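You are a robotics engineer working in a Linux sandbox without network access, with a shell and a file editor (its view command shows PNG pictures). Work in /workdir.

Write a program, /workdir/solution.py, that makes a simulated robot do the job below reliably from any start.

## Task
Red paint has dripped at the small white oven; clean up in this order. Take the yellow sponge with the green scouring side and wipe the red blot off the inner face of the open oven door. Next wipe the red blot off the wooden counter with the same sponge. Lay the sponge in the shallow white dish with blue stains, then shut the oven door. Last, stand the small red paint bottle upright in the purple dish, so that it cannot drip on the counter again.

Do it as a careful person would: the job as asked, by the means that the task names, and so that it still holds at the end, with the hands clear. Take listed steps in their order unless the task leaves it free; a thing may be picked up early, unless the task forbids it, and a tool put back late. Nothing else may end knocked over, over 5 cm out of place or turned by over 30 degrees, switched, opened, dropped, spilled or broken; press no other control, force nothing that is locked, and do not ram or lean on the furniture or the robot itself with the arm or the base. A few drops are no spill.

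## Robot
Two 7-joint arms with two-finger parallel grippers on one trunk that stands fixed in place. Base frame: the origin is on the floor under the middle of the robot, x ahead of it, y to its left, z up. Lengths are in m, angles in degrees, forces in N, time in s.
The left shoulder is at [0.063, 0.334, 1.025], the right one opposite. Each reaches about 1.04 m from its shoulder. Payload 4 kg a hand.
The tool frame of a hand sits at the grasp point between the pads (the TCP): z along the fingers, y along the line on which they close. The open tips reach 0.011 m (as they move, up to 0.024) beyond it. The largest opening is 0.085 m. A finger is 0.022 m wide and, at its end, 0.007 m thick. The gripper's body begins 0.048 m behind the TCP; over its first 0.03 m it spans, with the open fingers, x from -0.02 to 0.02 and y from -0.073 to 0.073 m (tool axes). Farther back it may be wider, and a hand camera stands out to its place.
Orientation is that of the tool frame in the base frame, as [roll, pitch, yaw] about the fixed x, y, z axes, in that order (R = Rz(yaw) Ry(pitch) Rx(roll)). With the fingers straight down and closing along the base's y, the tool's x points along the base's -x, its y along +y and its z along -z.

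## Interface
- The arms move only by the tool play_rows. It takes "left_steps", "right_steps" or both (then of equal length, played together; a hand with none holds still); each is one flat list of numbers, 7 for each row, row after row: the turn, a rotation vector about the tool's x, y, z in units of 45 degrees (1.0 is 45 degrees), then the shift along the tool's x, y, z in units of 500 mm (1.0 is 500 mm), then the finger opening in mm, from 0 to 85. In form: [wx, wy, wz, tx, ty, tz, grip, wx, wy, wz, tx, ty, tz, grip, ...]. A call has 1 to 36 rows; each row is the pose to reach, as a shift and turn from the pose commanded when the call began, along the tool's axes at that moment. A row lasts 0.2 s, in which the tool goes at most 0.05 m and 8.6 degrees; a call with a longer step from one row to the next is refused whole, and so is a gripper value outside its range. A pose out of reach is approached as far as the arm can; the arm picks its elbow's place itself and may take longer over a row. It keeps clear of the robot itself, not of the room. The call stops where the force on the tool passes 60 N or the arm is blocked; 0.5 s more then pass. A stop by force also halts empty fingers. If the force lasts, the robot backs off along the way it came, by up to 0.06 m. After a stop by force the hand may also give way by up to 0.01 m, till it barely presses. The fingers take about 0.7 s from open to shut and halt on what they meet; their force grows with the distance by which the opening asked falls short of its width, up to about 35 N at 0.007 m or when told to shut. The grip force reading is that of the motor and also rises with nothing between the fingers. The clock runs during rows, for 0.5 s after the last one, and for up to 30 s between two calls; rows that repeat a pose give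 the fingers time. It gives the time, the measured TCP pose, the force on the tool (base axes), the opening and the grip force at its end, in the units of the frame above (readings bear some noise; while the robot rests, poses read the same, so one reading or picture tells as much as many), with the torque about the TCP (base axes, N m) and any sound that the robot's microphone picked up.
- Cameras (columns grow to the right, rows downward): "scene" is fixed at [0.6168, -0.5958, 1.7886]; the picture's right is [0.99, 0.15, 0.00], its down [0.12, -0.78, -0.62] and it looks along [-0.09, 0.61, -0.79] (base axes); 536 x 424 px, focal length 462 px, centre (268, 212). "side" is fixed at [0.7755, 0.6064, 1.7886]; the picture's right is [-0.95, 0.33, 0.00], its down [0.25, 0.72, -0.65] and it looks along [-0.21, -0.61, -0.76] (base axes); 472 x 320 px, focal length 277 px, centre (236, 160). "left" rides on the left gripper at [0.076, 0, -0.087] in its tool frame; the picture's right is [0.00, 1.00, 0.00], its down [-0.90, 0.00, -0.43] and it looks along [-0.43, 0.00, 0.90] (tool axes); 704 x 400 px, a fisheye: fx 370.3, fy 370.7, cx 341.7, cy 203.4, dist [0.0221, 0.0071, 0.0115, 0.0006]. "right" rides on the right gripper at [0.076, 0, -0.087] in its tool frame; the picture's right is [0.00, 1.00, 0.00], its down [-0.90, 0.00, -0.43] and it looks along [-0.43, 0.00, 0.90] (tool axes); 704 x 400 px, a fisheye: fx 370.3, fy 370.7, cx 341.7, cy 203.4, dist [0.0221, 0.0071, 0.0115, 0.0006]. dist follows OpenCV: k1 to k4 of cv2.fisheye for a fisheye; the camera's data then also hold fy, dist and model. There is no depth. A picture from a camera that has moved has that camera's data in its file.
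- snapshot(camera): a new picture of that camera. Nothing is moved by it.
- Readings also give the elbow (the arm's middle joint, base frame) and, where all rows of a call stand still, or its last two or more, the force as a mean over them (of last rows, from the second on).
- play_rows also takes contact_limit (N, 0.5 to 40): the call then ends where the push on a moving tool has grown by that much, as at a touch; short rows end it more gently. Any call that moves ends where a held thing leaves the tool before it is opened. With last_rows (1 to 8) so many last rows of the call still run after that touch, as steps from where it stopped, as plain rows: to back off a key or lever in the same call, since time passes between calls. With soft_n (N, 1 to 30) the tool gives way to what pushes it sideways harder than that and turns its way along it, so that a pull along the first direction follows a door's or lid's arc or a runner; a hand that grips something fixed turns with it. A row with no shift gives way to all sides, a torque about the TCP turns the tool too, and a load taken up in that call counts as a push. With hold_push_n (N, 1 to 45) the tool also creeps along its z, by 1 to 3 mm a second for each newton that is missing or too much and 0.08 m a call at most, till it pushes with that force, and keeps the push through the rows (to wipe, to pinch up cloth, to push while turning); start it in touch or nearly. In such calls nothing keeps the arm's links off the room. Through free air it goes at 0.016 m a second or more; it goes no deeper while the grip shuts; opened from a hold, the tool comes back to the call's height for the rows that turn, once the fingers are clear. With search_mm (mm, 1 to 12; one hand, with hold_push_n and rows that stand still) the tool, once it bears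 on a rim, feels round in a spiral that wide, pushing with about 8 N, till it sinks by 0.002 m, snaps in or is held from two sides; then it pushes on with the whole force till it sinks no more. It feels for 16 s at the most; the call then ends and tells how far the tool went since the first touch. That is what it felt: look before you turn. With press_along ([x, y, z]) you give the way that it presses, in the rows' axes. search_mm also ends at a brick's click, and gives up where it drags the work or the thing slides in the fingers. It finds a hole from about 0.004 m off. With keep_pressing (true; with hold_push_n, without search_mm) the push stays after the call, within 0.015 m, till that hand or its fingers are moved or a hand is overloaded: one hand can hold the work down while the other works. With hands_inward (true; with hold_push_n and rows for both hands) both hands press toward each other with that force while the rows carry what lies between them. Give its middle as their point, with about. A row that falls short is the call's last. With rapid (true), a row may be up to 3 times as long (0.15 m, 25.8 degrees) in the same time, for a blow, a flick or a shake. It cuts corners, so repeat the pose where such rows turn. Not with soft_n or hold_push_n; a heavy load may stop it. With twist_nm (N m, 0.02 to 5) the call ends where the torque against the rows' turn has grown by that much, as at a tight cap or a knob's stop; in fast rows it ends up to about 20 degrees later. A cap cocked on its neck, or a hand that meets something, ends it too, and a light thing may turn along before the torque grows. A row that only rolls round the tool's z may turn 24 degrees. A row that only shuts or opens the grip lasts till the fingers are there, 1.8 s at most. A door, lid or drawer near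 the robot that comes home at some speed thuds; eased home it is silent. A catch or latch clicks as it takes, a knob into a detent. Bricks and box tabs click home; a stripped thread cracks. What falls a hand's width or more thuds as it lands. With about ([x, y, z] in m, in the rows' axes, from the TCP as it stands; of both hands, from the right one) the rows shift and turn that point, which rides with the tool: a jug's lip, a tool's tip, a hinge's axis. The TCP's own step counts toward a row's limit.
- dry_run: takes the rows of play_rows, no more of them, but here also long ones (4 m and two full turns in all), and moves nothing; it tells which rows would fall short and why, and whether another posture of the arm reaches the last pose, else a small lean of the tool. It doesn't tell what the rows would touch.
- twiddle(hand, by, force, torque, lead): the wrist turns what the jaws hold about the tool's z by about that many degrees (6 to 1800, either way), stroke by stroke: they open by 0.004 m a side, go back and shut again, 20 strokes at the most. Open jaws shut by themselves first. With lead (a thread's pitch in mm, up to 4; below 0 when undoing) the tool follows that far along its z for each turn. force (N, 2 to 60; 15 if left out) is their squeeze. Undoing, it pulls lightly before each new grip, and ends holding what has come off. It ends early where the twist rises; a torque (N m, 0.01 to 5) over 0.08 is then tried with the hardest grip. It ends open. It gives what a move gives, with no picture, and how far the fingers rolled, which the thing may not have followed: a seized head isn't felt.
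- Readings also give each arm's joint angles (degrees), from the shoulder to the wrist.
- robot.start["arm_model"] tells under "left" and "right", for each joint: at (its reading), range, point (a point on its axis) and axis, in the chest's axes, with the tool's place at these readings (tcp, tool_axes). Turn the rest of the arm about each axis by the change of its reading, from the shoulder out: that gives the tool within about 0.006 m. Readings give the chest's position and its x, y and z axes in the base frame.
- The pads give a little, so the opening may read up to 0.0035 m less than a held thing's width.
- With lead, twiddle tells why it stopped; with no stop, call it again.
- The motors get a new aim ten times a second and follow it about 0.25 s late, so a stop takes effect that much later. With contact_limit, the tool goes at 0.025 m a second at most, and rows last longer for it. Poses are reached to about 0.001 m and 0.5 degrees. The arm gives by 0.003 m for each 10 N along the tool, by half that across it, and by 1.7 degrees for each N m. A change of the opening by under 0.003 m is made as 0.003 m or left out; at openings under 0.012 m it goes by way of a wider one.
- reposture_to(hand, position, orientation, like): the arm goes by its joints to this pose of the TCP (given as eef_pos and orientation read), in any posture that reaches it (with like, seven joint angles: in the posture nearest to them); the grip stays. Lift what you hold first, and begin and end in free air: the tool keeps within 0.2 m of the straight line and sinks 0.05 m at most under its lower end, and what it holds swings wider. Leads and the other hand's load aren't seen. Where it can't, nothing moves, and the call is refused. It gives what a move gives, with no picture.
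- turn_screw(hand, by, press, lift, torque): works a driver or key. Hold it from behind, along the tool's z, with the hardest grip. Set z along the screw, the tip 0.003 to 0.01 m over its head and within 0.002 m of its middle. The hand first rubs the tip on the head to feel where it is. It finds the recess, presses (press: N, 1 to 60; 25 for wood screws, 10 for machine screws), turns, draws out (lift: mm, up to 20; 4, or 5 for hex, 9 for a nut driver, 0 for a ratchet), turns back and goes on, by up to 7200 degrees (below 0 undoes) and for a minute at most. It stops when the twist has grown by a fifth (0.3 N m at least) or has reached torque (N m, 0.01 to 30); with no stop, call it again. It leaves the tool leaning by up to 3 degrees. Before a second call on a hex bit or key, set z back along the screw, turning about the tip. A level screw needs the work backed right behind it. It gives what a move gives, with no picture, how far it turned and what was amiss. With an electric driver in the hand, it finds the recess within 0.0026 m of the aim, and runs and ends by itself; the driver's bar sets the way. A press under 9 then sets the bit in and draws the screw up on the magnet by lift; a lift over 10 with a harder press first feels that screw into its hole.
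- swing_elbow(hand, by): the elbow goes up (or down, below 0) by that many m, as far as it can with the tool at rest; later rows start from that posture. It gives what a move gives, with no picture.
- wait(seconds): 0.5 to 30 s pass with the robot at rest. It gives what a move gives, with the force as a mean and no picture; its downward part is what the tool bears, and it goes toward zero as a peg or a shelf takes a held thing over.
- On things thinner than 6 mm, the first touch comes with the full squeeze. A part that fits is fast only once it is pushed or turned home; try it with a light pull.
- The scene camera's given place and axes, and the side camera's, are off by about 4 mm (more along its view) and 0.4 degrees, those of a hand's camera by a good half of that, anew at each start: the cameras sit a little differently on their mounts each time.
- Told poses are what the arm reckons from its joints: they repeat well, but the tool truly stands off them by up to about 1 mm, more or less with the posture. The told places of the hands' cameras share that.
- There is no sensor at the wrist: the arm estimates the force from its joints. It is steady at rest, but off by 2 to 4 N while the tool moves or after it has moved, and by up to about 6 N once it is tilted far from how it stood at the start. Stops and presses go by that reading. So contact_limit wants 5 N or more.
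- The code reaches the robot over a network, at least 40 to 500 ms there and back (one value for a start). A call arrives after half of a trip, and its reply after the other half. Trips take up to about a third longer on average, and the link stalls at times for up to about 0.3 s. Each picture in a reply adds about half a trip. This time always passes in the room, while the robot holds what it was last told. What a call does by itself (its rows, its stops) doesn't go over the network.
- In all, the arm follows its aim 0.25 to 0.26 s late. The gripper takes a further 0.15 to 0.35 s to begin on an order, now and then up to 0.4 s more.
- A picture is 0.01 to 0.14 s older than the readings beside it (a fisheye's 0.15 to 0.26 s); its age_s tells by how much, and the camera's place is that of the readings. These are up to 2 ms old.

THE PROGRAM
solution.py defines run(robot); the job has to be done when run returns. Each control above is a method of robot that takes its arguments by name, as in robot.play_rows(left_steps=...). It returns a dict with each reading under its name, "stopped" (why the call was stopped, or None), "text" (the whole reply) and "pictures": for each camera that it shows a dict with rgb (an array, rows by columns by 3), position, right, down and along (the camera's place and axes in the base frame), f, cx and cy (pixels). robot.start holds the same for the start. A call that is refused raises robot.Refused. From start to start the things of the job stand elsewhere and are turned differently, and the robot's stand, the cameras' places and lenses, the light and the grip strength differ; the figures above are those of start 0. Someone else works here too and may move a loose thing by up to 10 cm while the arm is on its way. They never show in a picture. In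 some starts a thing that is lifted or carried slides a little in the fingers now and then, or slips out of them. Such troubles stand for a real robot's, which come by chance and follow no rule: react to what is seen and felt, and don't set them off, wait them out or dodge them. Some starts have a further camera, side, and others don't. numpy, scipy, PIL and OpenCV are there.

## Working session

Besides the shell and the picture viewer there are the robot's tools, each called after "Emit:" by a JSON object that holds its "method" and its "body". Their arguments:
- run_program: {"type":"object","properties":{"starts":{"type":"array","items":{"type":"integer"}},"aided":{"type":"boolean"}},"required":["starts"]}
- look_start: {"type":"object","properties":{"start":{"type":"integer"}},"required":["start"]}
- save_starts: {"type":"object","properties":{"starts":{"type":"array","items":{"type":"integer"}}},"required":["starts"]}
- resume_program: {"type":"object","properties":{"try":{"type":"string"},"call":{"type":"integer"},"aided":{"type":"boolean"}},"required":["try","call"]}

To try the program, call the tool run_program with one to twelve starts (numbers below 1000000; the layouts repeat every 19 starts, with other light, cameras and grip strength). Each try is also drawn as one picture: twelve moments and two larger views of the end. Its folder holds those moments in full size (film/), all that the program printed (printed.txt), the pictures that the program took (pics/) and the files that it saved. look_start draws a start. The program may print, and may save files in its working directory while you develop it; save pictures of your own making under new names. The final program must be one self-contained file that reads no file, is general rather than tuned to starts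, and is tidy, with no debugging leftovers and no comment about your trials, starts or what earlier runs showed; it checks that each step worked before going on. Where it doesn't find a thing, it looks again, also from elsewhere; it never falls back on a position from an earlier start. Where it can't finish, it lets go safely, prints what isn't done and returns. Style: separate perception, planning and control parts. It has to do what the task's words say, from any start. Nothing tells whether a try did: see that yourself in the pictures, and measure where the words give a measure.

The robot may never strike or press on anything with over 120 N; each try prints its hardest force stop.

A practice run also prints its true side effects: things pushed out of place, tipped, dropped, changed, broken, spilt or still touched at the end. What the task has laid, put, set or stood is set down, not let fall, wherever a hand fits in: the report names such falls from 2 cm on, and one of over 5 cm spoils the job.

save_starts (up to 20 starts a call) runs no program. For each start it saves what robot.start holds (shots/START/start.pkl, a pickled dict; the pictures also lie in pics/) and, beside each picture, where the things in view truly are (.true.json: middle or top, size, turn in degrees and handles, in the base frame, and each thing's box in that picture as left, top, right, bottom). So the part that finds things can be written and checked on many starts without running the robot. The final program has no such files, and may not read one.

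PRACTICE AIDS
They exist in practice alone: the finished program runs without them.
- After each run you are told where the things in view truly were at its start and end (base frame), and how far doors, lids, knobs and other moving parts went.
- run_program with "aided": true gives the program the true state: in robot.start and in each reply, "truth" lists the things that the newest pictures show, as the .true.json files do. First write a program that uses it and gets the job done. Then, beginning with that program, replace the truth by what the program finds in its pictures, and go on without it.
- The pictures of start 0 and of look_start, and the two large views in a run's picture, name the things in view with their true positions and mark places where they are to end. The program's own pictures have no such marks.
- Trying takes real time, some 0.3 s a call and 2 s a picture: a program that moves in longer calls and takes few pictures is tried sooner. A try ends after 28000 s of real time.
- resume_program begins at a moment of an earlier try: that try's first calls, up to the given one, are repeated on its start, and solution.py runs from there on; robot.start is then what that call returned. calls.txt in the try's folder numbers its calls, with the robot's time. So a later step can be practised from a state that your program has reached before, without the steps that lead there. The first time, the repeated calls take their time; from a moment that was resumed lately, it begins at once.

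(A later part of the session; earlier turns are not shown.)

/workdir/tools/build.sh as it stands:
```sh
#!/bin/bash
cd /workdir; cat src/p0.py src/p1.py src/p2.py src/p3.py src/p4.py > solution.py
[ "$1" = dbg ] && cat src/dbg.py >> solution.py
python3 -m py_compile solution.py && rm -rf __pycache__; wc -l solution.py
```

Emit:
{"method": "run_program", "body": {"starts": [124,125,126,127], "aided": true}}

```text
start 124: the program ran to its end; ended at 283 s after 139 calls; force stops 0; side effects: none; picture: runs/033_start124/film.png
truly, at the start (base frame, m): sponge middle [0.61, -0.132, 0.916]; mixing dish middle [0.77, -0.1, 0.91], turned 0.0 degrees; clay oven door middle [0.667, -0.361, 0.938], turned to 82.7 degrees (shut 0.0, open 88.0); separated paint bottle middle [0.75, 0.331, 0.949], turned -177.0 degrees; bead sorting dish middle [0.678, 0.161, 0.918], turned -36.0 degrees
truly, at the end (base frame, m): sponge middle [0.772, -0.098, 0.924]; mixing dish middle [0.771, -0.1, 0.91], turned 0.0 degrees; clay oven door middle [0.787, -0.361, 1.043], turned to -0.0 degrees (shut 0.0, open 88.0); separated paint bottle middle [0.677, 0.162, 0.953], turned 179.0 degrees; bead sorting dish middle [0.678, 0.161, 0.918], turned -36.0 degrees; sealed bead barrel middle [0.61, 0.36, 0.95], turned 0.0 degrees; lump of clay middle [0.579, 0.478, 0.914]; lump of clay middle [0.672, 0.477, 0.916]; bead tumbler start key middle [0.85, 0.22, 1.012], slid to -0.0 (shut 0.0, open 0.003); bead tumbler front roller middle [0.846, 0.33, 0.94], turned to 0.0 degrees (shut 0.0, open 360.0); clay star middle [0.924, -0.374, 1.169], turned 40.0 degrees; separated paint bottle middle [0.6, 0.67, 0.949], turned -90.0 degrees
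truly, parts that move: clay oven door turns from 0 (shut) to 88 (open) degrees: 82.7 at the start, -0 to 82.7 on the way, -0 at the end; bead tumbler start key slides from 0 (shut) to 3 (open) mm: -0 at the start, -0 to -0 on the way, -0 at the end; bead tumbler front roller turns from 0 (shut) to 360 (open) degrees: 0 at the start, 0 to 0 on the way, 0 at the end; clay oven temperature dial turns from 0 (shut) to 270 (open) degrees: 0 at the start, 0 to 0 on the way, 0 at the end; clay oven timer dial turns from 0 (shut) to 270 (open) degrees: -0 at the start, -0 to -0 on the way, -0 at the end; clay scale tare button slides from 0 (shut) to 2 (open) mm: -0 at the start, -0 to -0 on the way, -0 at the end; bead tumbler rear roller turns from 0 (shut) to 360 (open) degrees: 0 at the start, 0 to 0 on the way, 0 at the end; paint shaker start key slides from 0 (shut) to 3 (open) mm: -0 at the start, -0 to -0 on the way, -0 at the end
Done: look over the counter.
Starting over: what the hand held has slipped out.
Done: wipe the oven door.
Starting over: what the hand held has slipped out.
Done: wipe the counter.
Done: lay the sponge in the white dish.
Done: shut the oven door.
Starting over: what the hand held has slipped out.
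Done: stand the paint bottle in the purple dish.

start 125: the program ran to its end; ended at 340 s after 153 calls; force stops 0; side effects: none; picture: runs/033_start125/film.png
truly, at the start (base frame, m): sponge middle [0.61, -0.115, 0.916]; mixing dish middle [0.77, -0.05, 0.91], turned 0.0 degrees; clay oven door middle [0.667, -0.311, 0.938], turned to 82.7 degrees (shut 0.0, open 88.0); separated paint bottle middle [0.54, 0.248, 0.949], turned 126.0 degrees; bead sorting dish middle [0.701, 0.193, 0.918], turned -28.0 degrees
truly, at the end (base frame, m): sponge middle [0.77, -0.051, 0.924]; mixing dish middle [0.769, -0.05, 0.91], turned 0.0 degrees; clay oven door middle [0.787, -0.311, 1.043], turned to -0.0 degrees (shut 0.0, open 88.0); separated paint bottle middle [0.703, 0.193, 0.953], turned 125.0 degrees; bead sorting dish middle [0.701, 0.193, 0.918], turned -28.0 degrees; sealed bead barrel middle [0.61, 0.41, 0.95], turned 0.0 degrees; lump of clay middle [0.579, 0.528, 0.914]; bead tumbler start key middle [0.85, 0.27, 1.012], slid to -0.0 (shut 0.0, open 0.003); lump of clay middle [0.672, 0.527, 0.916]; clay star middle [0.924, -0.324, 1.169], turned 40.0 degrees; bead tumbler front roller middle [0.846, 0.38, 0.94], turned to 0.0 degrees (shut 0.0, open 360.0); clay star middle [0.925, -0.373, 1.169], turned 0.0 degrees; clay oven temperature dial middle [0.773, -0.532, 1.092], turned to -0.0 degrees (shut 0.0, open 270.0); bead tumbler middle [0.88, 0.343, 0.955], turned -90.0 degrees; baking tile middle [0.95, -0.35, 1.163], turned 0.0 degrees
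truly, parts that move: clay oven door turns from 0 (shut) to 88 (open) degrees: 82.7 at the start, -0 to 82.7 on the way, -0 at the end; bead tumbler start key slides from 0 (shut) to 3 (open) mm: -0 at the start, -0 to -0 on the way, -0 at the end; bead tumbler front roller turns from 0 (shut) to 360 (open) degrees: 0 at the start, 0 to 0 on the way, 0 at the end; clay oven temperature dial turns from 0 (shut) to 270 (open) degrees: -0 at the start, -0 to -0 on the way, -0 at the end; clay oven timer dial turns from 0 (shut) to 270 (open) degrees: -0 at the start, -0 to -0 on the way, -0 at the end; clay scale tare button slides from 0 (shut) to 2 (open) mm: -0 at the start, -0 to -0 on the way, -0 at the end; bead tumbler rear roller turns from 0 (shut) to 360 (open) degrees: 0 at the start, 0 to 0 on the way, 0 at the end
Done: look over the counter.
Starting over: what the hand held has slipped out.
Starting over: what the hand held has slipped out.
Done: wipe the oven door.
Done: wipe the counter.
Done: lay the sponge in the white dish.
Done: shut the oven door.
Starting over: what the hand held has slipped out.
Done: stand the paint bottle in the purple dish.

start 126: the program ran to its end; ended at 287 s after 130 calls; force stops 0; side effects: none; picture: runs/033_start126/film.png
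truly, at the start (base frame, m): sponge middle [0.587, -0.091, 0.916]; mixing dish middle [0.82, -0.05, 0.91], turned 0.0 degrees; clay oven door middle [0.717, -0.311, 0.938], turned to 82.7 degrees (shut 0.0, open 88.0); separated paint bottle middle [0.65, 0.121, 0.949], turned -146.0 degrees; bead sorting dish middle [0.743, 0.235, 0.918], turned -176.0 degrees
truly, at the end (base frame, m): sponge middle [0.822, -0.05, 0.924]; mixing dish middle [0.82, -0.05, 0.91], turned 0.0 degrees; clay oven door middle [0.837, -0.311, 1.043], turned to -0.0 degrees (shut 0.0, open 88.0); separated paint bottle middle [0.728, 0.211, 0.953], turned -134.0 degrees; bead sorting dish middle [0.727, 0.211, 0.918], turned -176.0 degrees; sealed bead barrel middle [0.66, 0.41, 0.95], turned 0.0 degrees; lump of clay middle [0.629, 0.528, 0.914]; lump of clay middle [0.722, 0.527, 0.916]; bead tumbler start key middle [0.9, 0.27, 1.012], slid to -0.0 (shut 0.0, open 0.003)
truly, parts that move: clay oven door turns from 0 (shut) to 88 (open) degrees: 82.7 at the start, -0 to 82.7 on the way, -0 at the end; bead tumbler start key slides from 0 (shut) to 3 (open) mm: -0 at the start, -0 to -0 on the way, -0 at the end; clay oven temperature dial turns from 0 (shut) to 270 (open) degrees: -0 at the start, -0 to -0 on the way, -0 at the end; clay oven timer dial turns from 0 (shut) to 270 (open) degrees: -0 at the start, -0 to -0 on the way, -0 at the end; clay scale tare button slides from 0 (shut) to 2 (open) mm: -0 at the start, -0 to -0 on the way, -0 at the end; gift bows drawer slides from 0 (shut) to 350 (open) mm: 0 at the start, 0 to 0 on the way, 0 at the end; bead tumbler front roller turns from 0 (shut) to 360 (open) degrees: 0 at the start, 0 to 0 on the way, 0 at the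 end; bead tumbler rear roller turns from 0 (shut) to 360 (open) degrees: 0 at the start, 0 to 0 on the way, 0 at the end
Done: look over the counter.
Starting over: what the hand held has slipped out.
Starting over: what the hand held has slipped out.
Done: wipe the oven door.
Done: wipe the counter.
Done: lay the sponge in the white dish.
Done: shut the oven door.
Starting over: what the hand held has slipped out.
Starting over: the purple dish has been moved.
Done: stand the paint bottle in the purple dish.

start 127: the program ran to its end; ended at 364 s after 156 calls; force stops 0; side effects: none; picture: runs/033_start127/film.png
truly, at the start (base frame, m): sponge middle [0.602, -0.1, 0.916]; mixing dish middle [0.785, 0.114, 0.91], turned -89.0 degrees; clay oven door middle [0.717, -0.311, 0.938], turned to 82.7 degrees (shut 0.0, open 88.0); separated paint bottle middle [0.648, 0.154, 0.949], turned -110.0 degrees; bead sorting dish middle [0.773, 0.276, 0.918], turned -168.0 degrees
truly, at the end (base frame, m): sponge middle [0.783, 0.114, 0.923]; mixing dish middle [0.783, 0.114, 0.91], turned -88.0 degrees; clay oven door middle [0.837, -0.311, 1.043], turned to -0.0 degrees (shut 0.0, open 88.0); separated paint bottle middle [0.781, 0.305, 0.953], turned -105.0 degrees; bead sorting dish middle [0.781, 0.305, 0.918], turned -167.0 degrees; sealed bead barrel middle [0.66, 0.41, 0.95], turned 0.0 degrees; lump of clay middle [0.629, 0.528, 0.914]; lump of clay middle [0.722, 0.527, 0.916]; bead tumbler start key middle [0.9, 0.27, 1.012], slid to -0.0 (shut 0.0, open 0.003)
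truly, parts that move: clay oven door turns from 0 (shut) to 88 (open) degrees: 82.7 at the start, -0 to 82.7 on the way, -0 at the end; bead tumbler start key slides from 0 (shut) to 3 (open) mm: -0 at the start, -0 to -0 on the way, -0 at the end; clay oven temperature dial turns from 0 (shut) to 270 (open) degrees: 0 at the start, 0 to 0 on the way, 0 at the end; clay oven timer dial turns from 0 (shut) to 270 (open) degrees: -0 at the start, -0 to -0 on the way, -0 at the end; clay scale tare button slides from 0 (shut) to 2 (open) mm: -0 at the start, -0 to -0 on the way, -0 at the end; gift bows drawer slides from 0 (shut) to 350 (open) mm: 0 at the start, 0 to 0 on the way, 0 at the end; bead tumbler front roller turns from 0 (shut) to 360 (open) degrees: 0 at the start, 0 to 0 on the way, 0 at the end; bead tumbler rear roller turns from 0 (shut) to 360 (open) degrees: 0 at the start, 0 to 0 on the way, 0 at the end
Done: look over the counter.
Starting over: what the hand held has slipped out.
Starting over: what the hand held has slipped out.
Done: wipe the oven door.
Done: wipe the counter.
Done: lay the sponge in the white dish.
Done: shut the oven door.
Starting over: what the hand held has slipped out.
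Starting over: the purple dish has been moved.
Done: stand the paint bottle in the purple dish.
```

```bash
cd /workdir/runs; for s in 126 127; do echo == $s; grep -n "MOVED bead" 033_start$s/log.txt | cut -c1-200; n=$(grep -n "MOVED bead" 033_start$s/log.txt | head -1 | cut -d: -f1); sed -n "$((n-12)),$((n+6))p" 033_start$s/log.txt | cut -c1-190; done
```

```text
== 126
172:#108 t250.3 MOVED bead sorting dish [0.743, 0.235, 0.918] {'centre': [0.727, 0.211, 0.918], 'tilt': 0}
#101 t238.1 plan_setting Pose([0.736, 0.236, 0.972] h-10 l30) cpu 0.0
#102 t241.4    l play 10  [0.7353, 0.2365, 1.0248] F [-2.6, -1.3, -0.2] gap 0.0324 41.2 q [0, 33, -13, 74, 9, 44, -4]
#103 t241.4 HELD bottle true-believed(tool mm) [2.0, -0.0, 0.0] {'centre': [0.742, 0.235, 1.006], 'tilt': 1}
#103 t241.4 refit_held SAME cpu 0.0
#103 t241.4 still_there True cpu 0.0
#103 t241.4 plan_setting Pose([0.736, 0.236, 0.972] h-10 l30) cpu 0.0
#104 t243.6    l play 5  [0.736, 0.2352, 0.9937] F [-2.2, -0.9, 0.7] gap 0.0324 41.0 q [0, 34, -12, 77, 9, 39, -4]
#104 t243.6 EXP drop left 1 11
#105 t246.6    l play 11 {'contact_limit': 5} [0.7357, 0.2354, 0.9525] F [-1.1, -1.2, 3.2] gap 0.0525 0.1 q [0, 37, -11, 81, 10, 33, -4]
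#106 t248.3    l play 5  [0.701, 0.242, 1.0127] F [-1.0, -1.2, 1.5] gap 0.0564 0.1 q [-1, 29, -13, 83, 8, 39, -3]
#107 t250.3    l play 6  [0.6407, 0.2427, 1.0906] F [-2.0, -0.9, 0.1] gap 0.0603 0.2 q [6, 18, -8, 84, 11, 49, -18]
#108 t250.3 MOVED separated paint bottle [0.742, 0.235, 1.006] {'centre': [0.738, 0.227, 0.953], 'tilt': 0}
#108 t250.3 MOVED bead sorting dish [0.743, 0.235, 0.918] {'centre': [0.727, 0.211, 0.918], 'tilt': 0}
#108 t250.3 find_bottle Bottle([0.738, 0.227, 0.904] yaw 0 up [0.0, 0.0, 1.0]) cpu 0.5
#108 t250.3 plan_bottle_grasp Grasp(Pose([0.733, 0.228, 0.973] h-10 l30) slide 0.000 clear 0.038) cpu 0.1
#109 t253.2    l play 6  [0.6963, 0.2344, 1.0366] F [-1.9, -0.6, 0.6] gap 0.0603 0.1 q [1, 28, -12, 80, 8, 43, -4]
#110 t253.2 find_bottle Bottle([0.736, 0.228, 0.904] yaw 0 up [0.0, 0.0, 1.0]) cpu 0.2
#111 t255.3    l play 3  [0.7117, 0.2324, 1.0076] F [-2.1, -1.4, -1.0] gap 0.0603 0.0 q [1, 31, -11, 81, 8, 39, -4]
#112 t258.3    l play 11 {'contact_limit': 10} [0.7318, 0.2284, 0.9731] F [-0.3, -0.2, 3.8] gap 0.0603 0.0 q [2, 35, -10, 80, 9, 36, -5]
== 127
203:#132 t324.4 MOVED bead sorting dish [0.773, 0.276, 0.918] {'centre': [0.781, 0.305, 0.918], 'tilt': 0}
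#125 t311.1 plan_setting Pose([0.773, 0.279, 0.972] h-10 l30) cpu 0.0
#126 t314.9    l play 12  [0.7725, 0.2793, 1.0262] F [-2.9, -0.6, -2.4] gap 0.0331 29.5 q [-5, 38, -15, 65, 9, 48, 2]
#127 t314.9 HELD bottle true-believed(tool mm) [-4.0, -0.0, -2.0] {'centre': [0.773, 0.279, 1.006], 'tilt': 0}
#127 t314.9 refit_held SAME cpu 0.0
#127 t314.9 still_there True cpu 0.0
#127 t314.9 plan_setting Pose([0.773, 0.279, 0.972] h-10 l30) cpu 0.0
#128 t317.3    l play 5  [0.7731, 0.2792, 0.9944] F [-0.6, -1.7, -1.2] gap 0.0331 29.0 q [-5, 39, -15, 68, 9, 44, 1]
#128 t317.3 EXP drop left 0 11
#129 t320.4    l play 11 {'contact_limit': 5} [0.7728, 0.2797, 0.9519] F [-0.6, -1.1, -0.7] gap 0.052 0.0 q [-5, 42, -14, 72, 10, 37, 1]
#130 t322.2    l play 5  [0.7384, 0.2847, 1.0132] F [-0.6, -1.7, -2.9] gap 0.056 0.0 q [-7, 34, -15, 75, 8, 42, 2]
#131 t324.4    l play 6  [0.6783, 0.2845, 1.0899] F [-1.6, -0.3, -2.0] gap 0.0601 0.0 q [-1, 22, -10, 78, 10, 50, -12]
#132 t324.4 MOVED separated paint bottle [0.773, 0.279, 1.006] {'centre': [0.774, 0.287, 0.953], 'tilt': 0}
#132 t324.4 MOVED bead sorting dish [0.773, 0.276, 0.918] {'centre': [0.781, 0.305, 0.918], 'tilt': 0}
#132 t324.4 find_bottle Bottle([0.78, 0.29, 0.904] yaw 0 up [0.0, 0.0, 1.0]) cpu 0.2
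#133 t326.9    l play 5  [0.7197, 0.2899, 1.09] F [-0.7, -0.6, -2.1] gap 0.0601 0.1 q [-2, 28, -12, 70, 11, 53, -10]
#134 t326.9 find_bottle Bottle([0.779, 0.29, 0.904] yaw 0 up [0.0, 0.0, 1.0]) cpu 0.2
#134 t326.9 plan_bottle_grasp Grasp(Pose([0.775, 0.291, 0.973] h-10 l30) slide 0.000 clear 0.030) cpu 0.1
#135 t329.5    l play 5  [0.7369, 0.2977, 1.0375] F [-0.9, 0.3, -2.0] gap 0.0601 0.1 q [-9, 33, -17, 73, 8, 46, 3]
#136 t329.5 find_bottle Bottle([0.779, 0.288, 0.904] yaw 0 up [0.0, 0.0, 1.0]) cpu 0.2
```

```bash
cd /workdir; sed -n 100,110p runs/033_start126/calls.txt | cut -c1-150; tools/build.sh; cat >> solution.py <<'EOF'


def run(robot):
    def show(tag):
        r = robot.snapshot(camera="left")
        print(tag, r.get("t"), r.get("left_eef_pos"), [(t["name"][:9], t["centre"], t.get("tilt")) for t in r["truth"] if t["centre"][1] < 0.4 and ("sorting" in t["name"] or "bottle" in t["name"])])
    show("resumed")
    for k in range(4):
        robot.play_rows(left_steps=[0, 0, 0, 0, 0, -0.035, 56] * 2)
        show("back")
    robot.wait(seconds=4)
    show("waited")
EOF
```

```text
100 238.1 s play_rows
101 238.4 s snapshot
102 241.4 s play_rows
103 241.6 s snapshot
104 243.6 s play_rows
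105 246.6 s play_rows
106 248.3 s play_rows
107 250.3 s play_rows
108 250.6 s snapshot
109 253.2 s play_rows
110 253.5 s snapshot
1525 solution.py
```

Emit:
{"method": "resume_program", "body": {"try": "033_start126", "call": 105, "aided": true}}

```text
start 126: the program ran to its end; ended at 259 s after 11 calls; force stops 0; side effects: none; picture: runs/034_start126/film.png
truly, at the start (base frame, m): sponge middle [0.587, -0.091, 0.916]; mixing dish middle [0.82, -0.05, 0.91], turned 0.0 degrees; clay oven door middle [0.717, -0.311, 0.938], turned to 82.7 degrees (shut 0.0, open 88.0); separated paint bottle middle [0.65, 0.121, 0.949], turned -146.0 degrees; bead sorting dish middle [0.743, 0.235, 0.918], turned -176.0 degrees
truly, at the end (base frame, m): sponge middle [0.822, -0.05, 0.924]; mixing dish middle [0.82, -0.05, 0.91], turned 0.0 degrees; clay oven door middle [0.837, -0.311, 1.043], turned to -0.0 degrees (shut 0.0, open 88.0); separated paint bottle middle [0.738, 0.227, 0.953], turned -144.0 degrees; bead sorting dish middle [0.727, 0.211, 0.918], turned -176.0 degrees; sealed bead barrel middle [0.66, 0.41, 0.95], turned 0.0 degrees; bead tumbler start key middle [0.9, 0.27, 1.012], slid to -0.0 (shut 0.0, open 0.003); bead tumbler middle [0.93, 0.343, 0.955], turned -90.0 degrees; bead tumbler front roller middle [0.896, 0.38, 0.94], turned to 0.0 degrees (shut 0.0, open 360.0); lump of clay middle [0.722, 0.527, 0.916]; bead tumbler rear roller middle [0.964, 0.38, 0.94], turned to 0.0 degrees (shut 0.0, open 360.0); lump of clay middle [0.629, 0.528, 0.914]; clay scale tare button middle [0.914, -0.005, 0.919], slid to -0.0 (shut 0.0, open 0.002); clay scale middle [1.0, 0.05, 0.909], turned -90.0 degrees; paint shaker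 start key middle [0.882, 0.597, 0.932], slid to -0.0 (shut 0.0, open 0.003); bead tumbler cord middle [1.11, 0.25, 0.924]
truly, parts that move: clay oven door turns from 0 (shut) to 88 (open) degrees: 82.7 at the start, -0 to 82.7 on the way, -0 at the end; bead tumbler start key slides from 0 (shut) to 3 (open) mm: -0 at the start, -0 to -0 on the way, -0 at the end; clay oven temperature dial turns from 0 (shut) to 270 (open) degrees: -0 at the start, -0 to -0 on the way, -0 at the end; clay oven timer dial turns from 0 (shut) to 270 (open) degrees: -0 at the start, -0 to -0 on the way, -0 at the end; clay scale tare button slides from 0 (shut) to 2 (open) mm: -0 at the start, -0 to -0 on the way, -0 at the end; gift bows drawer slides from 0 (shut) to 350 (open) mm: 0 at the start, 0 to 0 on the way, 0 at the end; bead tumbler front roller turns from 0 (shut) to 360 (open) degrees: 0 at the start, 0 to 0 on the way, 0 at the end; bead tumbler rear roller turns from 0 (shut) to 360 (open) degrees: 0 at the start, 0 to 0 on the way, 0 at the end
resumed None None [('separated', [0.738, 0.227, 0.953], 0), ('bead sort', [0.727, 0.21, 0.918], 0)]
back None None [('separated', [0.738, 0.227, 0.953], 0), ('bead sort', [0.727, 0.211, 0.918], 0)]
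back None None [('separated', [0.738, 0.227, 0.953], 0), ('bead sort', [0.727, 0.211, 0.918], 0)]
back None None [('separated', [0.738, 0.227, 0.953], 0), ('bead sort', [0.727, 0.211, 0.918], 0)]
back None None [('separated', [0.738, 0.227, 0.953], 0), ('bead sort', [0.727, 0.211, 0.918], 0)]
waited None None [('separated', [0.738, 0.227, 0.953], 0), ('bead sort', [0.727, 0.211, 0.918], 0)]
```

```bash
cd /workdir; ls runs | tail -4; tools/build.sh; cmp solution.py old/solution_031.py && echo "clean build equals the tested one"; cat >> solution.py <<'EOF'


def run(robot):
    def show(tag, reply):
        r = robot.snapshot(camera="left")
        print(tag, reply["left_eef_pos"], reply["left_finger_gap"], [(t["name"][:9], t["centre"], t.get("tilt")) for t in r["truth"] if t["centre"][1] < 0.4 and ("sorting" in t["name"] or "bottle" in t["name"])])
    show("resumed", robot.start)
    down = Rotation.from_euler("xyz", robot.start["left_orientation"], degrees=True).as_matrix().T @ (-Z * 0.007 / 0.5)
    show("opened", robot.play_rows(left_steps=[0, 0, 0, 0, 0, 0, 52] * 4))
    for k in range(6):
        show("down", robot.play_rows(left_steps=[0, 0, 0, *map(float, down), 52] * 2))
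    robot.play_rows(left_steps=[0, 0, 0, 0, 0, -0.07, 56, 0, 0, 0, 0, 0, -0.14, 56])
EOF
```

```text
033_start125
033_start126
033_start127
034_start126
1525 solution.py
clean build equals the tested one
```

Emit:
{"method": "resume_program", "body": {"try": "033_start126", "call": 104, "aided": true}}

```text
start 126: the program ran to its end; ended at 257 s after 16 calls; force stops 0; side effects: none; picture: runs/035_start126/film.png
truly, at the start (base frame, m): sponge middle [0.587, -0.091, 0.916]; mixing dish middle [0.82, -0.05, 0.91], turned 0.0 degrees; clay oven door middle [0.717, -0.311, 0.938], turned to 82.7 degrees (shut 0.0, open 88.0); separated paint bottle middle [0.65, 0.121, 0.949], turned -146.0 degrees; bead sorting dish middle [0.743, 0.235, 0.918], turned -176.0 degrees
truly, at the end (base frame, m): sponge middle [0.822, -0.05, 0.924]; mixing dish middle [0.82, -0.05, 0.91], turned 0.0 degrees; clay oven door middle [0.837, -0.311, 1.043], turned to -0.0 degrees (shut 0.0, open 88.0); separated paint bottle middle [0.743, 0.234, 0.953], turned -146.0 degrees; bead sorting dish middle [0.743, 0.235, 0.918], turned -176.0 degrees; sealed bead barrel middle [0.66, 0.41, 0.95], turned 0.0 degrees; bead tumbler start key middle [0.9, 0.27, 1.012], slid to -0.0 (shut 0.0, open 0.003); bead tumbler middle [0.93, 0.343, 0.955], turned -90.0 degrees; bead tumbler front roller middle [0.896, 0.38, 0.94], turned to 0.0 degrees (shut 0.0, open 360.0); lump of clay middle [0.722, 0.527, 0.916]; bead tumbler rear roller middle [0.964, 0.38, 0.94], turned to 0.0 degrees (shut 0.0, open 360.0); lump of clay middle [0.629, 0.528, 0.914]; clay scale tare button middle [0.914, -0.005, 0.919], slid to -0.0 (shut 0.0, open 0.002); clay scale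 middle [1.0, 0.05, 0.909], turned -90.0 degrees; paint shaker start key middle [0.882, 0.597, 0.932], slid to -0.0 (shut 0.0, open 0.003); bead tumbler cord middle [1.11, 0.25, 0.924]
truly, parts that move: clay oven door turns from 0 (shut) to 88 (open) degrees: 82.7 at the start, -0 to 82.7 on the way, -0 at the end; bead tumbler start key slides from 0 (shut) to 3 (open) mm: -0 at the start, -0 to -0 on the way, -0 at the end; clay oven temperature dial turns from 0 (shut) to 270 (open) degrees: -0 at the start, -0 to -0 on the way, -0 at the end; clay oven timer dial turns from 0 (shut) to 270 (open) degrees: -0 at the start, -0 to -0 on the way, -0 at the end; clay scale tare button slides from 0 (shut) to 2 (open) mm: -0 at the start, -0 to -0 on the way, -0 at the end; gift bows drawer slides from 0 (shut) to 350 (open) mm: 0 at the start, 0 to 0 on the way, 0 at the end; bead tumbler front roller turns from 0 (shut) to 360 (open) degrees: 0 at the start, 0 to 0 on the way, 0 at the end; bead tumbler rear roller turns from 0 (shut) to 360 (open) degrees: 0 at the start, 0 to 0 on the way, 0 at the end
resumed [0.7359, 0.2352, 0.994] 0.0324 [('separated', [0.743, 0.234, 0.974], 1), ('bead sort', [0.743, 0.235, 0.918], 0)]
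opened [0.7359, 0.2353, 0.9941] 0.0525 [('separated', [0.743, 0.234, 0.953], 0), ('bead sort', [0.743, 0.235, 0.918], 0)]
down [0.7362, 0.2349, 0.987] 0.0525 [('separated', [0.743, 0.234, 0.953], 0), ('bead sort', [0.743, 0.235, 0.918], 0)]
down [0.7358, 0.2352, 0.98] 0.0525 [('separated', [0.743, 0.234, 0.953], 0), ('bead sort', [0.743, 0.235, 0.918], 0)]
down [0.7359, 0.2352, 0.9729] 0.0525 [('separated', [0.743, 0.234, 0.953], 0), ('bead sort', [0.743, 0.235, 0.918], 0)]
down [0.7358, 0.2353, 0.9663] 0.0525 [('separated', [0.743, 0.234, 0.953], 0), ('bead sort', [0.743, 0.235, 0.918], 0)]
down [0.7359, 0.2353, 0.9593] 0.0525 [('separated', [0.743, 0.234, 0.953], 0), ('bead sort', [0.743, 0.235, 0.918], 0)]
down [0.736, 0.2352, 0.9524] 0.0525 [('separated', [0.743, 0.234, 0.953], 0), ('bead sort', [0.743, 0.235, 0.918], 0)]
```

```bash
cd /workdir; tools/build.sh dbg; cat src/x3.py >> solution.py; python3 -m py_compile solution.py; rm -rf __pycache__
```

```text
1599 solution.py
```

Emit:
{"method": "run_program", "body": {"starts": [124,125,127], "aided": true}}

```text
start 124: the program ran to its end; ended at 313 s after 166 calls; force stops 0; side effects: settled paint tipped; separated paint bottle was let fall 3 cm into its place; picture: runs/036_start124/film.png
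truly, at the start (base frame, m): sponge middle [0.61, -0.132, 0.916]; mixing dish middle [0.77, -0.1, 0.91], turned 0.0 degrees; clay oven door middle [0.667, -0.361, 0.938], turned to 82.7 degrees (shut 0.0, open 88.0); separated paint bottle middle [0.75, 0.331, 0.949], turned -177.0 degrees; bead sorting dish middle [0.678, 0.161, 0.918], turned -36.0 degrees
truly, at the end (base frame, m): sponge middle [0.61, -0.132, 0.916]; mixing dish middle [0.77, -0.1, 0.91], turned 0.0 degrees; clay oven door middle [0.787, -0.361, 1.043], turned to -0.0 degrees (shut 0.0, open 88.0); separated paint bottle middle [0.686, 0.269, 0.917], turned 117.0 degrees; bead sorting dish middle [0.678, 0.161, 0.918], turned -36.0 degrees; sealed bead barrel middle [0.61, 0.36, 0.95], turned 0.0 degrees; lump of clay middle [0.579, 0.478, 0.914]; lump of clay middle [0.672, 0.477, 0.916]; bead tumbler start key middle [0.85, 0.22, 1.012], slid to -0.0 (shut 0.0, open 0.003); bead tumbler front roller middle [0.846, 0.33, 0.94], turned to 0.0 degrees (shut 0.0, open 360.0); clay star middle [0.924, -0.374, 1.169], turned 40.0 degrees; separated paint bottle middle [0.6, 0.67, 0.949], turned -90.0 degrees
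truly, parts that move: clay oven door turns from 0 (shut) to 88 (open) degrees: 82.7 at the start, -0 to 82.7 on the way, -0 at the end; bead tumbler start key slides from 0 (shut) to 3 (open) mm: -0 at the start, -0 to -0 on the way, -0 at the end; bead tumbler front roller turns from 0 (shut) to 360 (open) degrees: 0 at the start, 0 to 0 on the way, 0 at the end; clay oven temperature dial turns from 0 (shut) to 270 (open) degrees: 0 at the start, 0 to 0 on the way, 0 at the end; clay oven timer dial turns from 0 (shut) to 270 (open) degrees: -0 at the start, -0 to -0 on the way, -0 at the end; clay scale tare button slides from 0 (shut) to 2 (open) mm: -0 at the start, -0 to -0 on the way, -0 at the end; bead tumbler rear roller turns from 0 (shut) to 360 (open) degrees: 0 at the start, 0 to 0 on the way, 0 at the end; paint shaker start key slides from 0 (shut) to 3 (open) mm: -0 at the start, -0 to -0 on the way, -0 at the end
Starting over: the purple dish is out of reach with this grip.
ok 315
Starting over: the left arm did not get where it should.
ok 75
failed 195 the paint bottle cannot be gripped

start 125: the program ran to its end; ended at 145 s after 85 calls; force stops 0; side effects: settled paint tipped; settled paint is still touched; picture: runs/036_start125/film.png
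truly, at the start (base frame, m): sponge middle [0.61, -0.115, 0.916]; mixing dish middle [0.77, -0.05, 0.91], turned 0.0 degrees; clay oven door middle [0.667, -0.311, 0.938], turned to 82.7 degrees (shut 0.0, open 88.0); separated paint bottle middle [0.54, 0.248, 0.949], turned 126.0 degrees; bead sorting dish middle [0.701, 0.193, 0.918], turned -28.0 degrees
truly, at the end (base frame, m): sponge middle [0.61, -0.115, 0.916]; mixing dish middle [0.77, -0.05, 0.91], turned 0.0 degrees; clay oven door middle [0.787, -0.311, 1.043], turned to -0.0 degrees (shut 0.0, open 88.0); separated paint bottle middle [0.592, 0.085, 0.997], turned 149.0 degrees; bead sorting dish middle [0.701, 0.193, 0.918], turned -28.0 degrees; clay scale tare button middle [0.864, -0.005, 0.919], slid to -0.0 (shut 0.0, open 0.002); bead tumbler start key middle [0.85, 0.27, 1.012], slid to -0.0 (shut 0.0, open 0.003); sealed bead barrel middle [0.61, 0.41, 0.95], turned 0.0 degrees; bead tumbler middle [0.88, 0.343, 0.955], turned -90.0 degrees; clay scale middle [0.95, 0.05, 0.909], turned -90.0 degrees; bead tumbler front roller middle [0.846, 0.38, 0.94], turned to 0.0 degrees (shut 0.0, open 360.0); clay star middle [0.924, -0.324, 1.169], turned 40.0 degrees; clay star middle [0.925, -0.373, 1.169], turned 0.0 degrees; clay oven temperature dial middle [0.773, -0.532, 1.092], turned to -0.0 degrees (shut 0.0, open 270.0); baking tile middle [0.95, -0.35, 1.163], turned 0.0 degrees; bead tumbler rear roller middle [0.914, 0.38, 0.94], turned to 0.0 degrees (shut 0.0, open 360.0)
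truly, parts that move: clay oven door turns from 0 (shut) to 88 (open) degrees: 82.7 at the start, -0 to 82.7 on the way, -0 at the end; bead tumbler start key slides from 0 (shut) to 3 (open) mm: -0 at the start, -0 to -0 on the way, -0 at the end; bead tumbler front roller turns from 0 (shut) to 360 (open) degrees: 0 at the start, 0 to 0 on the way, 0 at the end; clay oven temperature dial turns from 0 (shut) to 270 (open) degrees: -0 at the start, -0 to -0 on the way, -0 at the end; clay oven timer dial turns from 0 (shut) to 270 (open) degrees: -0 at the start, -0 to -0 on the way, -0 at the end; clay scale tare button slides from 0 (shut) to 2 (open) mm: -0 at the start, -0 to -0 on the way, -0 at the end; bead tumbler rear roller turns from 0 (shut) to 360 (open) degrees: 0 at the start, 0 to 0 on the way, 0 at the end; paint shaker start key slides from 0 (shut) to 3 (open) mm: -0 at the start, -0 to -0 on the way, -0 at the end
Starting over: the purple dish is out of reach with this grip.
Starting over: the left arm did not get where it should.
Starting over: the left arm did not get where it should.
Starting over: the left arm did not get where it should.
Starting over: the left arm did not get where it should.
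Starting over: the left arm did not get where it should.
Starting over: the left arm did not get where it should.
Starting over: the left arm did not get where it should.
failed 36 the left arm did not get where it should

start 127: the program ran to its end; ended at 319 s after 150 calls; force stops 0; side effects: none; picture: runs/036_start127/film.png
truly, at the start (base frame, m): sponge middle [0.602, -0.1, 0.916]; mixing dish middle [0.785, 0.114, 0.91], turned -89.0 degrees; clay oven door middle [0.717, -0.311, 0.938], turned to 82.7 degrees (shut 0.0, open 88.0); separated paint bottle middle [0.648, 0.154, 0.949], turned -110.0 degrees; bead sorting dish middle [0.773, 0.276, 0.918], turned -168.0 degrees
truly, at the end (base frame, m): sponge middle [0.622, -0.09, 0.916]; mixing dish middle [0.785, 0.114, 0.91], turned -89.0 degrees; clay oven door middle [0.837, -0.311, 1.043], turned to -0.0 degrees (shut 0.0, open 88.0); separated paint bottle middle [0.779, 0.28, 0.953], turned 171.0 degrees; bead sorting dish middle [0.773, 0.276, 0.918], turned -168.0 degrees; sealed bead barrel middle [0.66, 0.41, 0.95], turned 0.0 degrees; lump of clay middle [0.629, 0.528, 0.914]; lump of clay middle [0.722, 0.527, 0.916]; bead tumbler start key middle [0.9, 0.27, 1.012], slid to -0.0 (shut 0.0, open 0.003)
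truly, parts that move: clay oven door turns from 0 (shut) to 88 (open) degrees: 82.7 at the start, -0 to 82.7 on the way, -0 at the end; bead tumbler start key slides from 0 (shut) to 3 (open) mm: -0 at the start, -0 to -0 on the way, -0 at the end; clay oven temperature dial turns from 0 (shut) to 270 (open) degrees: 0 at the start, 0 to 0 on the way, 0 at the end; clay oven timer dial turns from 0 (shut) to 270 (open) degrees: -0 at the start, -0 to -0 on the way, -0 at the end; clay scale tare button slides from 0 (shut) to 2 (open) mm: -0 at the start, -0 to -0 on the way, -0 at the end; gift bows drawer slides from 0 (shut) to 350 (open) mm: 0 at the start, 0 to 0 on the way, 0 at the end; bead tumbler front roller turns from 0 (shut) to 360 (open) degrees: 0 at the start, 0 to 0 on the way, 0 at the end; bead tumbler rear roller turns from 0 (shut) to 360 (open) degrees: 0 at the start, 0 to 0 on the way, 0 at the end
ok 254
Starting over: the purple dish is out of reach with this grip.
Starting over: the purple dish is out of reach with this grip.
ok 14
ok 134
```

```bash
cd /workdir; tools/build.sh; cmp solution.py old/solution_031.py && echo clean; grep -h "EXP\|SLID" runs/036_start*/log.txt | cut -c1-170
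```

```text
1525 solution.py
clean
#26 t69.1 EXP tip 315 clear 0.030928625977700585
#30 t74.8 EXP lying [{'centre': [0.602, 0.076, 0.917], 'tilt': 90}]
#62 t136.4 EXP ok [{'centre': [0.68, 0.161, 0.953], 'tilt': 0}]
#72 t154.7 EXP tip 75 clear 0.048257497389515215
#76 t160.7 EXP lying [{'centre': [0.669, 0.009, 0.918], 'tilt': 90}]
#115 t226.9 EXP ok [{'centre': [0.679, 0.162, 0.953], 'tilt': 0}]
#125 t244.8 EXP tip 195 clear 0.012787600047886372
#129 t250.7 EXP lying [{'centre': [0.686, 0.269, 0.917], 'tilt': 90}]
#164 t307.0 EXP failed the paint bottle cannot be gripped [{'centre': [0.686, 0.269, 0.917], 'tilt': 90}]
#26 t63.8 EXP tip 36 clear 0.004787599667906761
#30 t69.8 EXP lying [{'centre': [0.603, 0.307, 0.918], 'tilt': 90}]
#82 t141.5 EXP failed the left arm did not get where it should [{'centre': [0.592, 0.085, 0.997], 'tilt': 90}]
#26 t71.3 EXP tip 254 clear 0.059180604762581246
#30 t77.6 EXP lying [{'centre': [0.632, 0.168, 0.918], 'tilt': 90}]
#51 t118.4 EXP ok [{'centre': [0.779, 0.28, 0.953], 'tilt': 0}]
#61 t138.6 EXP tip 14 clear 0.09720561285842054
#65 t145.3 EXP lying [{'centre': [0.644, 0.162, 0.917], 'tilt': 90}]
#75 t163.7 refit_held SLID cpu 0.0
#113 t245.8 EXP ok [{'centre': [0.78, 0.281, 0.953], 'tilt': 0}]
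#123 t265.4 EXP tip 134 clear 0.0771563516213004
#127 t272.0 EXP lying [{'centre': [0.648, 0.179, 0.918], 'tilt': 90}]
#148 t312.3 EXP ok [{'centre': [0.779, 0.28, 0.953], 'tilt': 0}]
```

```bash
cd /workdir/runs; awk '/EXP lying/{f=1} f' 036_start125/log.txt | grep -v "HELD\|refit" | cut -c1-260 | sed 's/ F \[[^]]*\]//; s/ cpu.*//' | head -42
```

```text
#30 t69.8 EXP lying [{'centre': [0.603, 0.307, 0.918], 'tilt': 90}]
#31 t72.6    l play 7  [0.5119, 0.3079, 1.0901] gap 0.0604 0.1 q [-10, 0, -14, 106, 2, 44, -5]
#32 t72.6 find_bottle Bottle([0.561, 0.284, 0.918] yaw 29 up [0.87, 0.48, 0.0])
#32 t72.6 plan_bottle_grasp Grasp(Pose([0.595, 0.303, 0.93] h29 l25) slide 0.000 clear 0.024)
#33 t75.7    l play 7  [0.567, 0.2874, 0.9981] gap 0.0604 0.1 q [17, 18, 2, 100, 23, 46, -58]
#34 t75.7 find_bottle Bottle([0.561, 0.283, 0.918] yaw 29 up [0.87, 0.48, 0.0])
#35 t77.6    l play 3  [0.5798, 0.2943, 0.9659] gap 0.0604 0.1 q [16, 21, 3, 102, 24, 41, -58]
#36 t80.2    l play 10 {'contact_limit': 10} [0.5948, 0.3026, 0.9303] gap 0.06 0.1 q [14, 26, 4, 102, 24, 35, -58]
#37 t82.7    l play 4  [0.5947, 0.3021, 0.9307] gap 0.0334 38.3 q [15, 26, 4, 102, 24, 36, -58]
#38 t84.2    l play 4  [0.5948, 0.3022, 0.95] gap 0.0334 38.5 q [14, 24, 3, 100, 23, 39, -57]
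#39 t84.2 plan_setting None
#39 t84.2 plan_aside Pose([0.593, 0.095, 0.931] h239 l25)
#40 t90.2    l play 25  [0.5926, 0.0954, 0.9525] gap 0.0334 38.8 q [-8, 56, -53, 56, 17, 83, 90]
#41 t92.4    l play 11 {'contact_limit': 5} [0.5928, 0.0949, 0.9307] gap 0.0331 38.8 q [-8, 57, -52, 58, 18, 81, 90] stopped in row 8 (left hand): the force on the tool changed by as much as was asked; the commanded pose now lies on the row's
#42 t94.4    l play 4  [0.5928, 0.0949, 0.9307] gap 0.0631 0.1 q [-8, 57, -52, 58, 18, 81, 90]
#43 t96.5    l play 7  [0.61, 0.1233, 1.0035] gap 0.0631 0.1 q [-7, 56, -52, 45, 16, 94, 92]
#44 t98.1    l play 5  [0.6252, 0.1483, 1.0668] gap 0.0631 0.0 q [-3, 56, -51, 27, 17, 109, 95]
#45 t102.7    l play 20  [0.5278, 0.0865, 1.0908] gap 0.06 0.1 q [31, 13, -8, 91, 25, 54, -49]
#46 t102.7 MOVED separated paint bottle [0.603, 0.306, 0.937] {'centre': [0.591, 0.085, 0.917], 'tilt': 90}
#46 t102.7 find_bottle Bottle([0.616, 0.127, 0.918] yaw -122 up [-0.52, -0.85, 0.0])
#46 t102.7 plan_bottle_grasp Grasp(Pose([0.587, 0.08, 0.927] h58 l45) slide 0.000 clear 0.060)
#47 t106.2    l play 12  [0.5602, 0.0355, 0.9801] gap 0.06 0.0 q [57, 49, 12, 60, 34, 87, -112]
#48 t106.2 find_bottle Bottle([0.616, 0.127, 0.918] yaw -121 up [-0.52, -0.86, 0.0])
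#49 t108.0    l play 3  [0.5735, 0.0552, 0.9558] gap 0.06 0.1 q [55, 50, 13, 63, 34, 82, -114]
#50 t110.8    l play 11 {'contact_limit': 10} [0.5882, 0.0795, 0.9268] gap 0.06 0.1 q [53, 51, 14, 67, 34, 77, -115]
#51 t112.8    l play 4  [0.5881, 0.0794, 0.9271] gap 0.0323 38.3 q [53, 51, 14, 67, 34, 77, -115]
#52 t114.2    l play 4  [0.5878, 0.0794, 0.9474] gap 0.0323 37.7 q [53, 50, 14, 66, 34, 79, -113]
#53 t114.2 plan_setting Pose([0.703, 0.203, 0.958] h80 l45)
#54 t118.2    l play 18  [0.588, 0.0793, 1.0073] gap 0.0323 38.4 q [74, 63, 80, 62, -18, 81, -75] left hand out of reach, approached as far as the arm can: row 4 (row 4: the arm would meet the other arm; short by 0.013 m and 7.0 degrees)
#55 t119.0    l play 14  [0.588, 0.0793, 1.0072] gap 0.0323 38.6 q [74, 63, 80, 62, -18, 81, -75] left hand out of reach, approached as far as the arm can: row 1 (row 1: the arm would meet the other arm; short by 0.013 m and 7.0 degrees)
#56 t119.8    l play 4  [0.588, 0.0793, 1.0072] gap 0.0323 38.7 q [74, 63, 80, 62, -18, 81, -75] left hand out of reach, approached as far as the arm can: row 1 (row 1: the arm would meet the other arm; short by 0.017 m and 0.0 degrees)
#57 t120.6    l play 4  [0.588, 0.0793, 1.0072] gap 0.0323 38.4 q [74, 63, 80, 62, -18, 81, -75] left hand out of reach, approached as far as the arm can: row 1 (row 1: the arm would meet the other arm; short by 0.017 m and 0.0 degrees)
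#57 t120.6 plan_setting Pose([0.703, 0.203, 0.958] h80 l45)
#58 t121.6    l play 16  [0.588, 0.0793, 1.0072] gap 0.0323 38.6 q [74, 63, 80, 62, -18, 81, -75] left hand out of reach, approached as far as the arm can: row 2 (row 2: the arm would meet the other arm; short by 0.013 m and 7.0 degrees)
#59 t122.4    l play 14  [0.588, 0.0793, 1.0072] gap 0.0323 38.8 q [74, 63, 80, 62, -18, 81, -75] left hand out of reach, approached as far as the arm can: row 1 (row 1: the arm would meet the other arm; short by 0.013 m and 7.0 degrees)
#60 t123.2    l play 4  [0.588, 0.0793, 1.0072] gap 0.0323 38.2 q [74, 63, 80, 62, -18, 81, -75] left hand out of reach, approached as far as the arm can: row 1 (row 1: the arm would meet the other arm; short by 0.017 m and 0.0 degrees)
#61 t124.0    l play 4  [0.588, 0.0793, 1.0072] gap 0.0323 38.1 q [74, 63, 80, 62, -18, 81, -75] left hand out of reach, approached as far as the arm can: row 1 (row 1: the arm would meet the other arm; short by 0.017 m and 0.0 degrees)
#61 t124.0 plan_setting Pose([0.703, 0.203, 0.958] h80 l45)
#62 t125.1    l play 16  [0.588, 0.0793, 1.0072] gap 0.0323 37.6 q [74, 63, 80, 62, -18, 81, -75] left hand out of reach, approached as far as the arm can: row 2 (row 2: the arm would meet the other arm; short by 0.013 m and 7.0 degrees)
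#63 t125.9    l play 14  [0.588, 0.0793, 1.0072] gap 0.0323 38.7 q [74, 63, 80, 62, -18, 81, -75] left hand out of reach, approached as far as the arm can: row 1 (row 1: the arm would meet the other arm; short by 0.013 m and 7.0 degrees)
#64 t126.7    l play 4  [0.588, 0.0793, 1.0072] gap 0.0323 38.1 q [74, 63, 80, 62, -18, 81, -75] left hand out of reach, approached as far as the arm can: row 1 (row 1: the arm would meet the other arm; short by 0.017 m and 0.0 degrees)
#65 t127.5    l play 4  [0.588, 0.0793, 1.0072] gap 0.0323 38.5 q [74, 63, 80, 62, -18, 81, -75] left hand out of reach, approached as far as the arm can: row 1 (row 1: the arm would meet the other arm; short by 0.017 m and 0.0 degrees)
```

```bash
cd /workdir/runs; awk '/EXP tip 195/{f=1} f' 036_start124/log.txt | grep -v "HELD\|refit" | cut -c1-200 | sed 's/ F \[[^]]*\]//; s/ cpu.*//; s/ q \[.*\]//' | head -34; grep -B1 -A3 "short\|limit\|reach" 036_start124/log.txt | grep -v "contact_limit\|HELD\|refit" | grep "short\|limit\|reach" | cut -c1-330
```

```text
#125 t244.8 EXP tip 195 clear 0.012787600047886372
#126 t246.5    l play 5  [0.6914, 0.2793, 0.9685] gap 0.0337 28.6
#127 t248.6    l play 4  [0.6915, 0.2793, 0.9683] gap 0.0851 0.1
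#128 t250.7    l play 7  [0.6309, 0.2264, 1.0278] gap 0.0851 0.0
#129 t250.7 MOVED separated paint bottle [0.679, 0.161, 0.973] {'centre': [0.686, 0.269, 0.917], 'tilt': 90}
#129 t250.7 EXP lying [{'centre': [0.686, 0.269, 0.917], 'tilt': 90}]
#130 t254.4    l play 12  [0.5708, 0.2258, 1.0897] gap 0.0605 0.1
#131 t254.4 find_bottle Bottle([0.731, 0.29, 0.918] yaw -154 up [-0.9, -0.44, 0.0])
#132 t257.4    l play 6  [0.6269, 0.2683, 1.0902] gap 0.0605 0.1
#133 t257.4 find_bottle Bottle([0.731, 0.29, 0.918] yaw -154 up [-0.9, -0.44, 0.0])
#133 t257.4 plan_bottle_grasp Grasp(Pose([0.691, 0.271, 0.932] h26 l0) slide 0.000 clear 0.002)
#134 t260.6    l play 9  [0.6906, 0.2709, 1.0059] gap 0.0605 0.1
#135 t260.6 find_bottle None
#136 t264.0    l play 9  [0.6266, 0.2687, 1.09] gap 0.0605 0.1
#137 t264.0 find_bottle Bottle([0.731, 0.29, 0.918] yaw -154 up [-0.9, -0.44, 0.0])
#137 t264.0 plan_bottle_grasp Grasp(Pose([0.691, 0.27, 0.932] h26 l0) slide 0.000 clear 0.002)
#138 t267.3    l play 9  [0.6907, 0.2709, 1.0057] gap 0.0605 0.0
#139 t267.3 find_bottle None
#140 t270.7    l play 9  [0.6262, 0.2684, 1.0904] gap 0.0605 0.1
#141 t270.7 find_bottle Bottle([0.731, 0.291, 0.918] yaw -154 up [-0.89, -0.45, 0.0])
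#141 t270.7 plan_bottle_grasp Grasp(Pose([0.691, 0.271, 0.932] h26 l0) slide 0.000 clear 0.002)
#142 t273.9    l play 9  [0.6905, 0.2708, 1.0063] gap 0.0605 0.1
#143 t273.9 find_bottle None
#144 t277.3    l play 9  [0.6276, 0.2699, 1.0894] gap 0.0605 0.1
#145 t277.3 find_bottle Bottle([0.731, 0.29, 0.918] yaw -154 up [-0.9, -0.44, 0.0])
#145 t277.3 plan_bottle_grasp Grasp(Pose([0.691, 0.27, 0.932] h26 l0) slide 0.000 clear 0.002)
#146 t280.5    l play 9  [0.6909, 0.27, 1.0063] gap 0.0605 0.1
#147 t280.5 find_bottle None
#148 t283.9    l play 9  [0.6265, 0.2688, 1.0907] gap 0.0605 0.0
#149 t283.9 find_bottle Bottle([0.731, 0.29, 0.918] yaw -154 up [-0.9, -0.44, 0.0])
#149 t283.9 plan_bottle_grasp Grasp(Pose([0.691, 0.27, 0.932] h26 l0) slide 0.000 clear 0.002)
#150 t287.2    l play 9  [0.6908, 0.2703, 1.0063] gap 0.0605 0.1
#151 t287.2 find_bottle None
#152 t290.6    l play 9  [0.6273, 0.2684, 1.0903] gap 0.0605 0.1
#93 t196.1    l play 7  [0.6604, 0.1074, 1.0083] F [0.8, 1.7, -0.4] gap 0.0601 0.1 q [55, 72, 92, 33, -35, 101, 101] left hand out of reach, approached as far as the arm can: row 6 (row 6: the arm would meet the other arm; short by 0.013 m and 0.0 degrees)
#94 t197.0    l play 2  [0.6605, 0.1074, 1.0083] F [0.9, 1.8, -0.4] gap 0.0601 0.1 q [55, 72, 92, 33, -35, 101, 101] left hand out of reach, approached as far as the arm can: row 1 (row 1: the arm would meet the other arm; short by 0.013 m and 0.0 degrees)
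#95 t197.9    l play 5  [0.6605, 0.1074, 1.0083] F [0.8, 1.8, -0.4] gap 0.0601 0.1 q [55, 72, 92, 33, -35, 101, 101] left hand out of reach, approached as far as the arm can: row 1 (row 1: the arm would meet the other arm; short by 0.018 m and 0.0 degrees)
#96 t198.8    l play 5  [0.6604, 0.1073, 1.0083] F [0.9, 1.7, -0.4] gap 0.0601 0.1 q [55, 72, 92, 33, -35, 101, 101] left hand out of reach, approached as far as the arm can: row 1 (row 1: the arm would meet the other arm; short by 0.018 m and 0.0 degrees)
```

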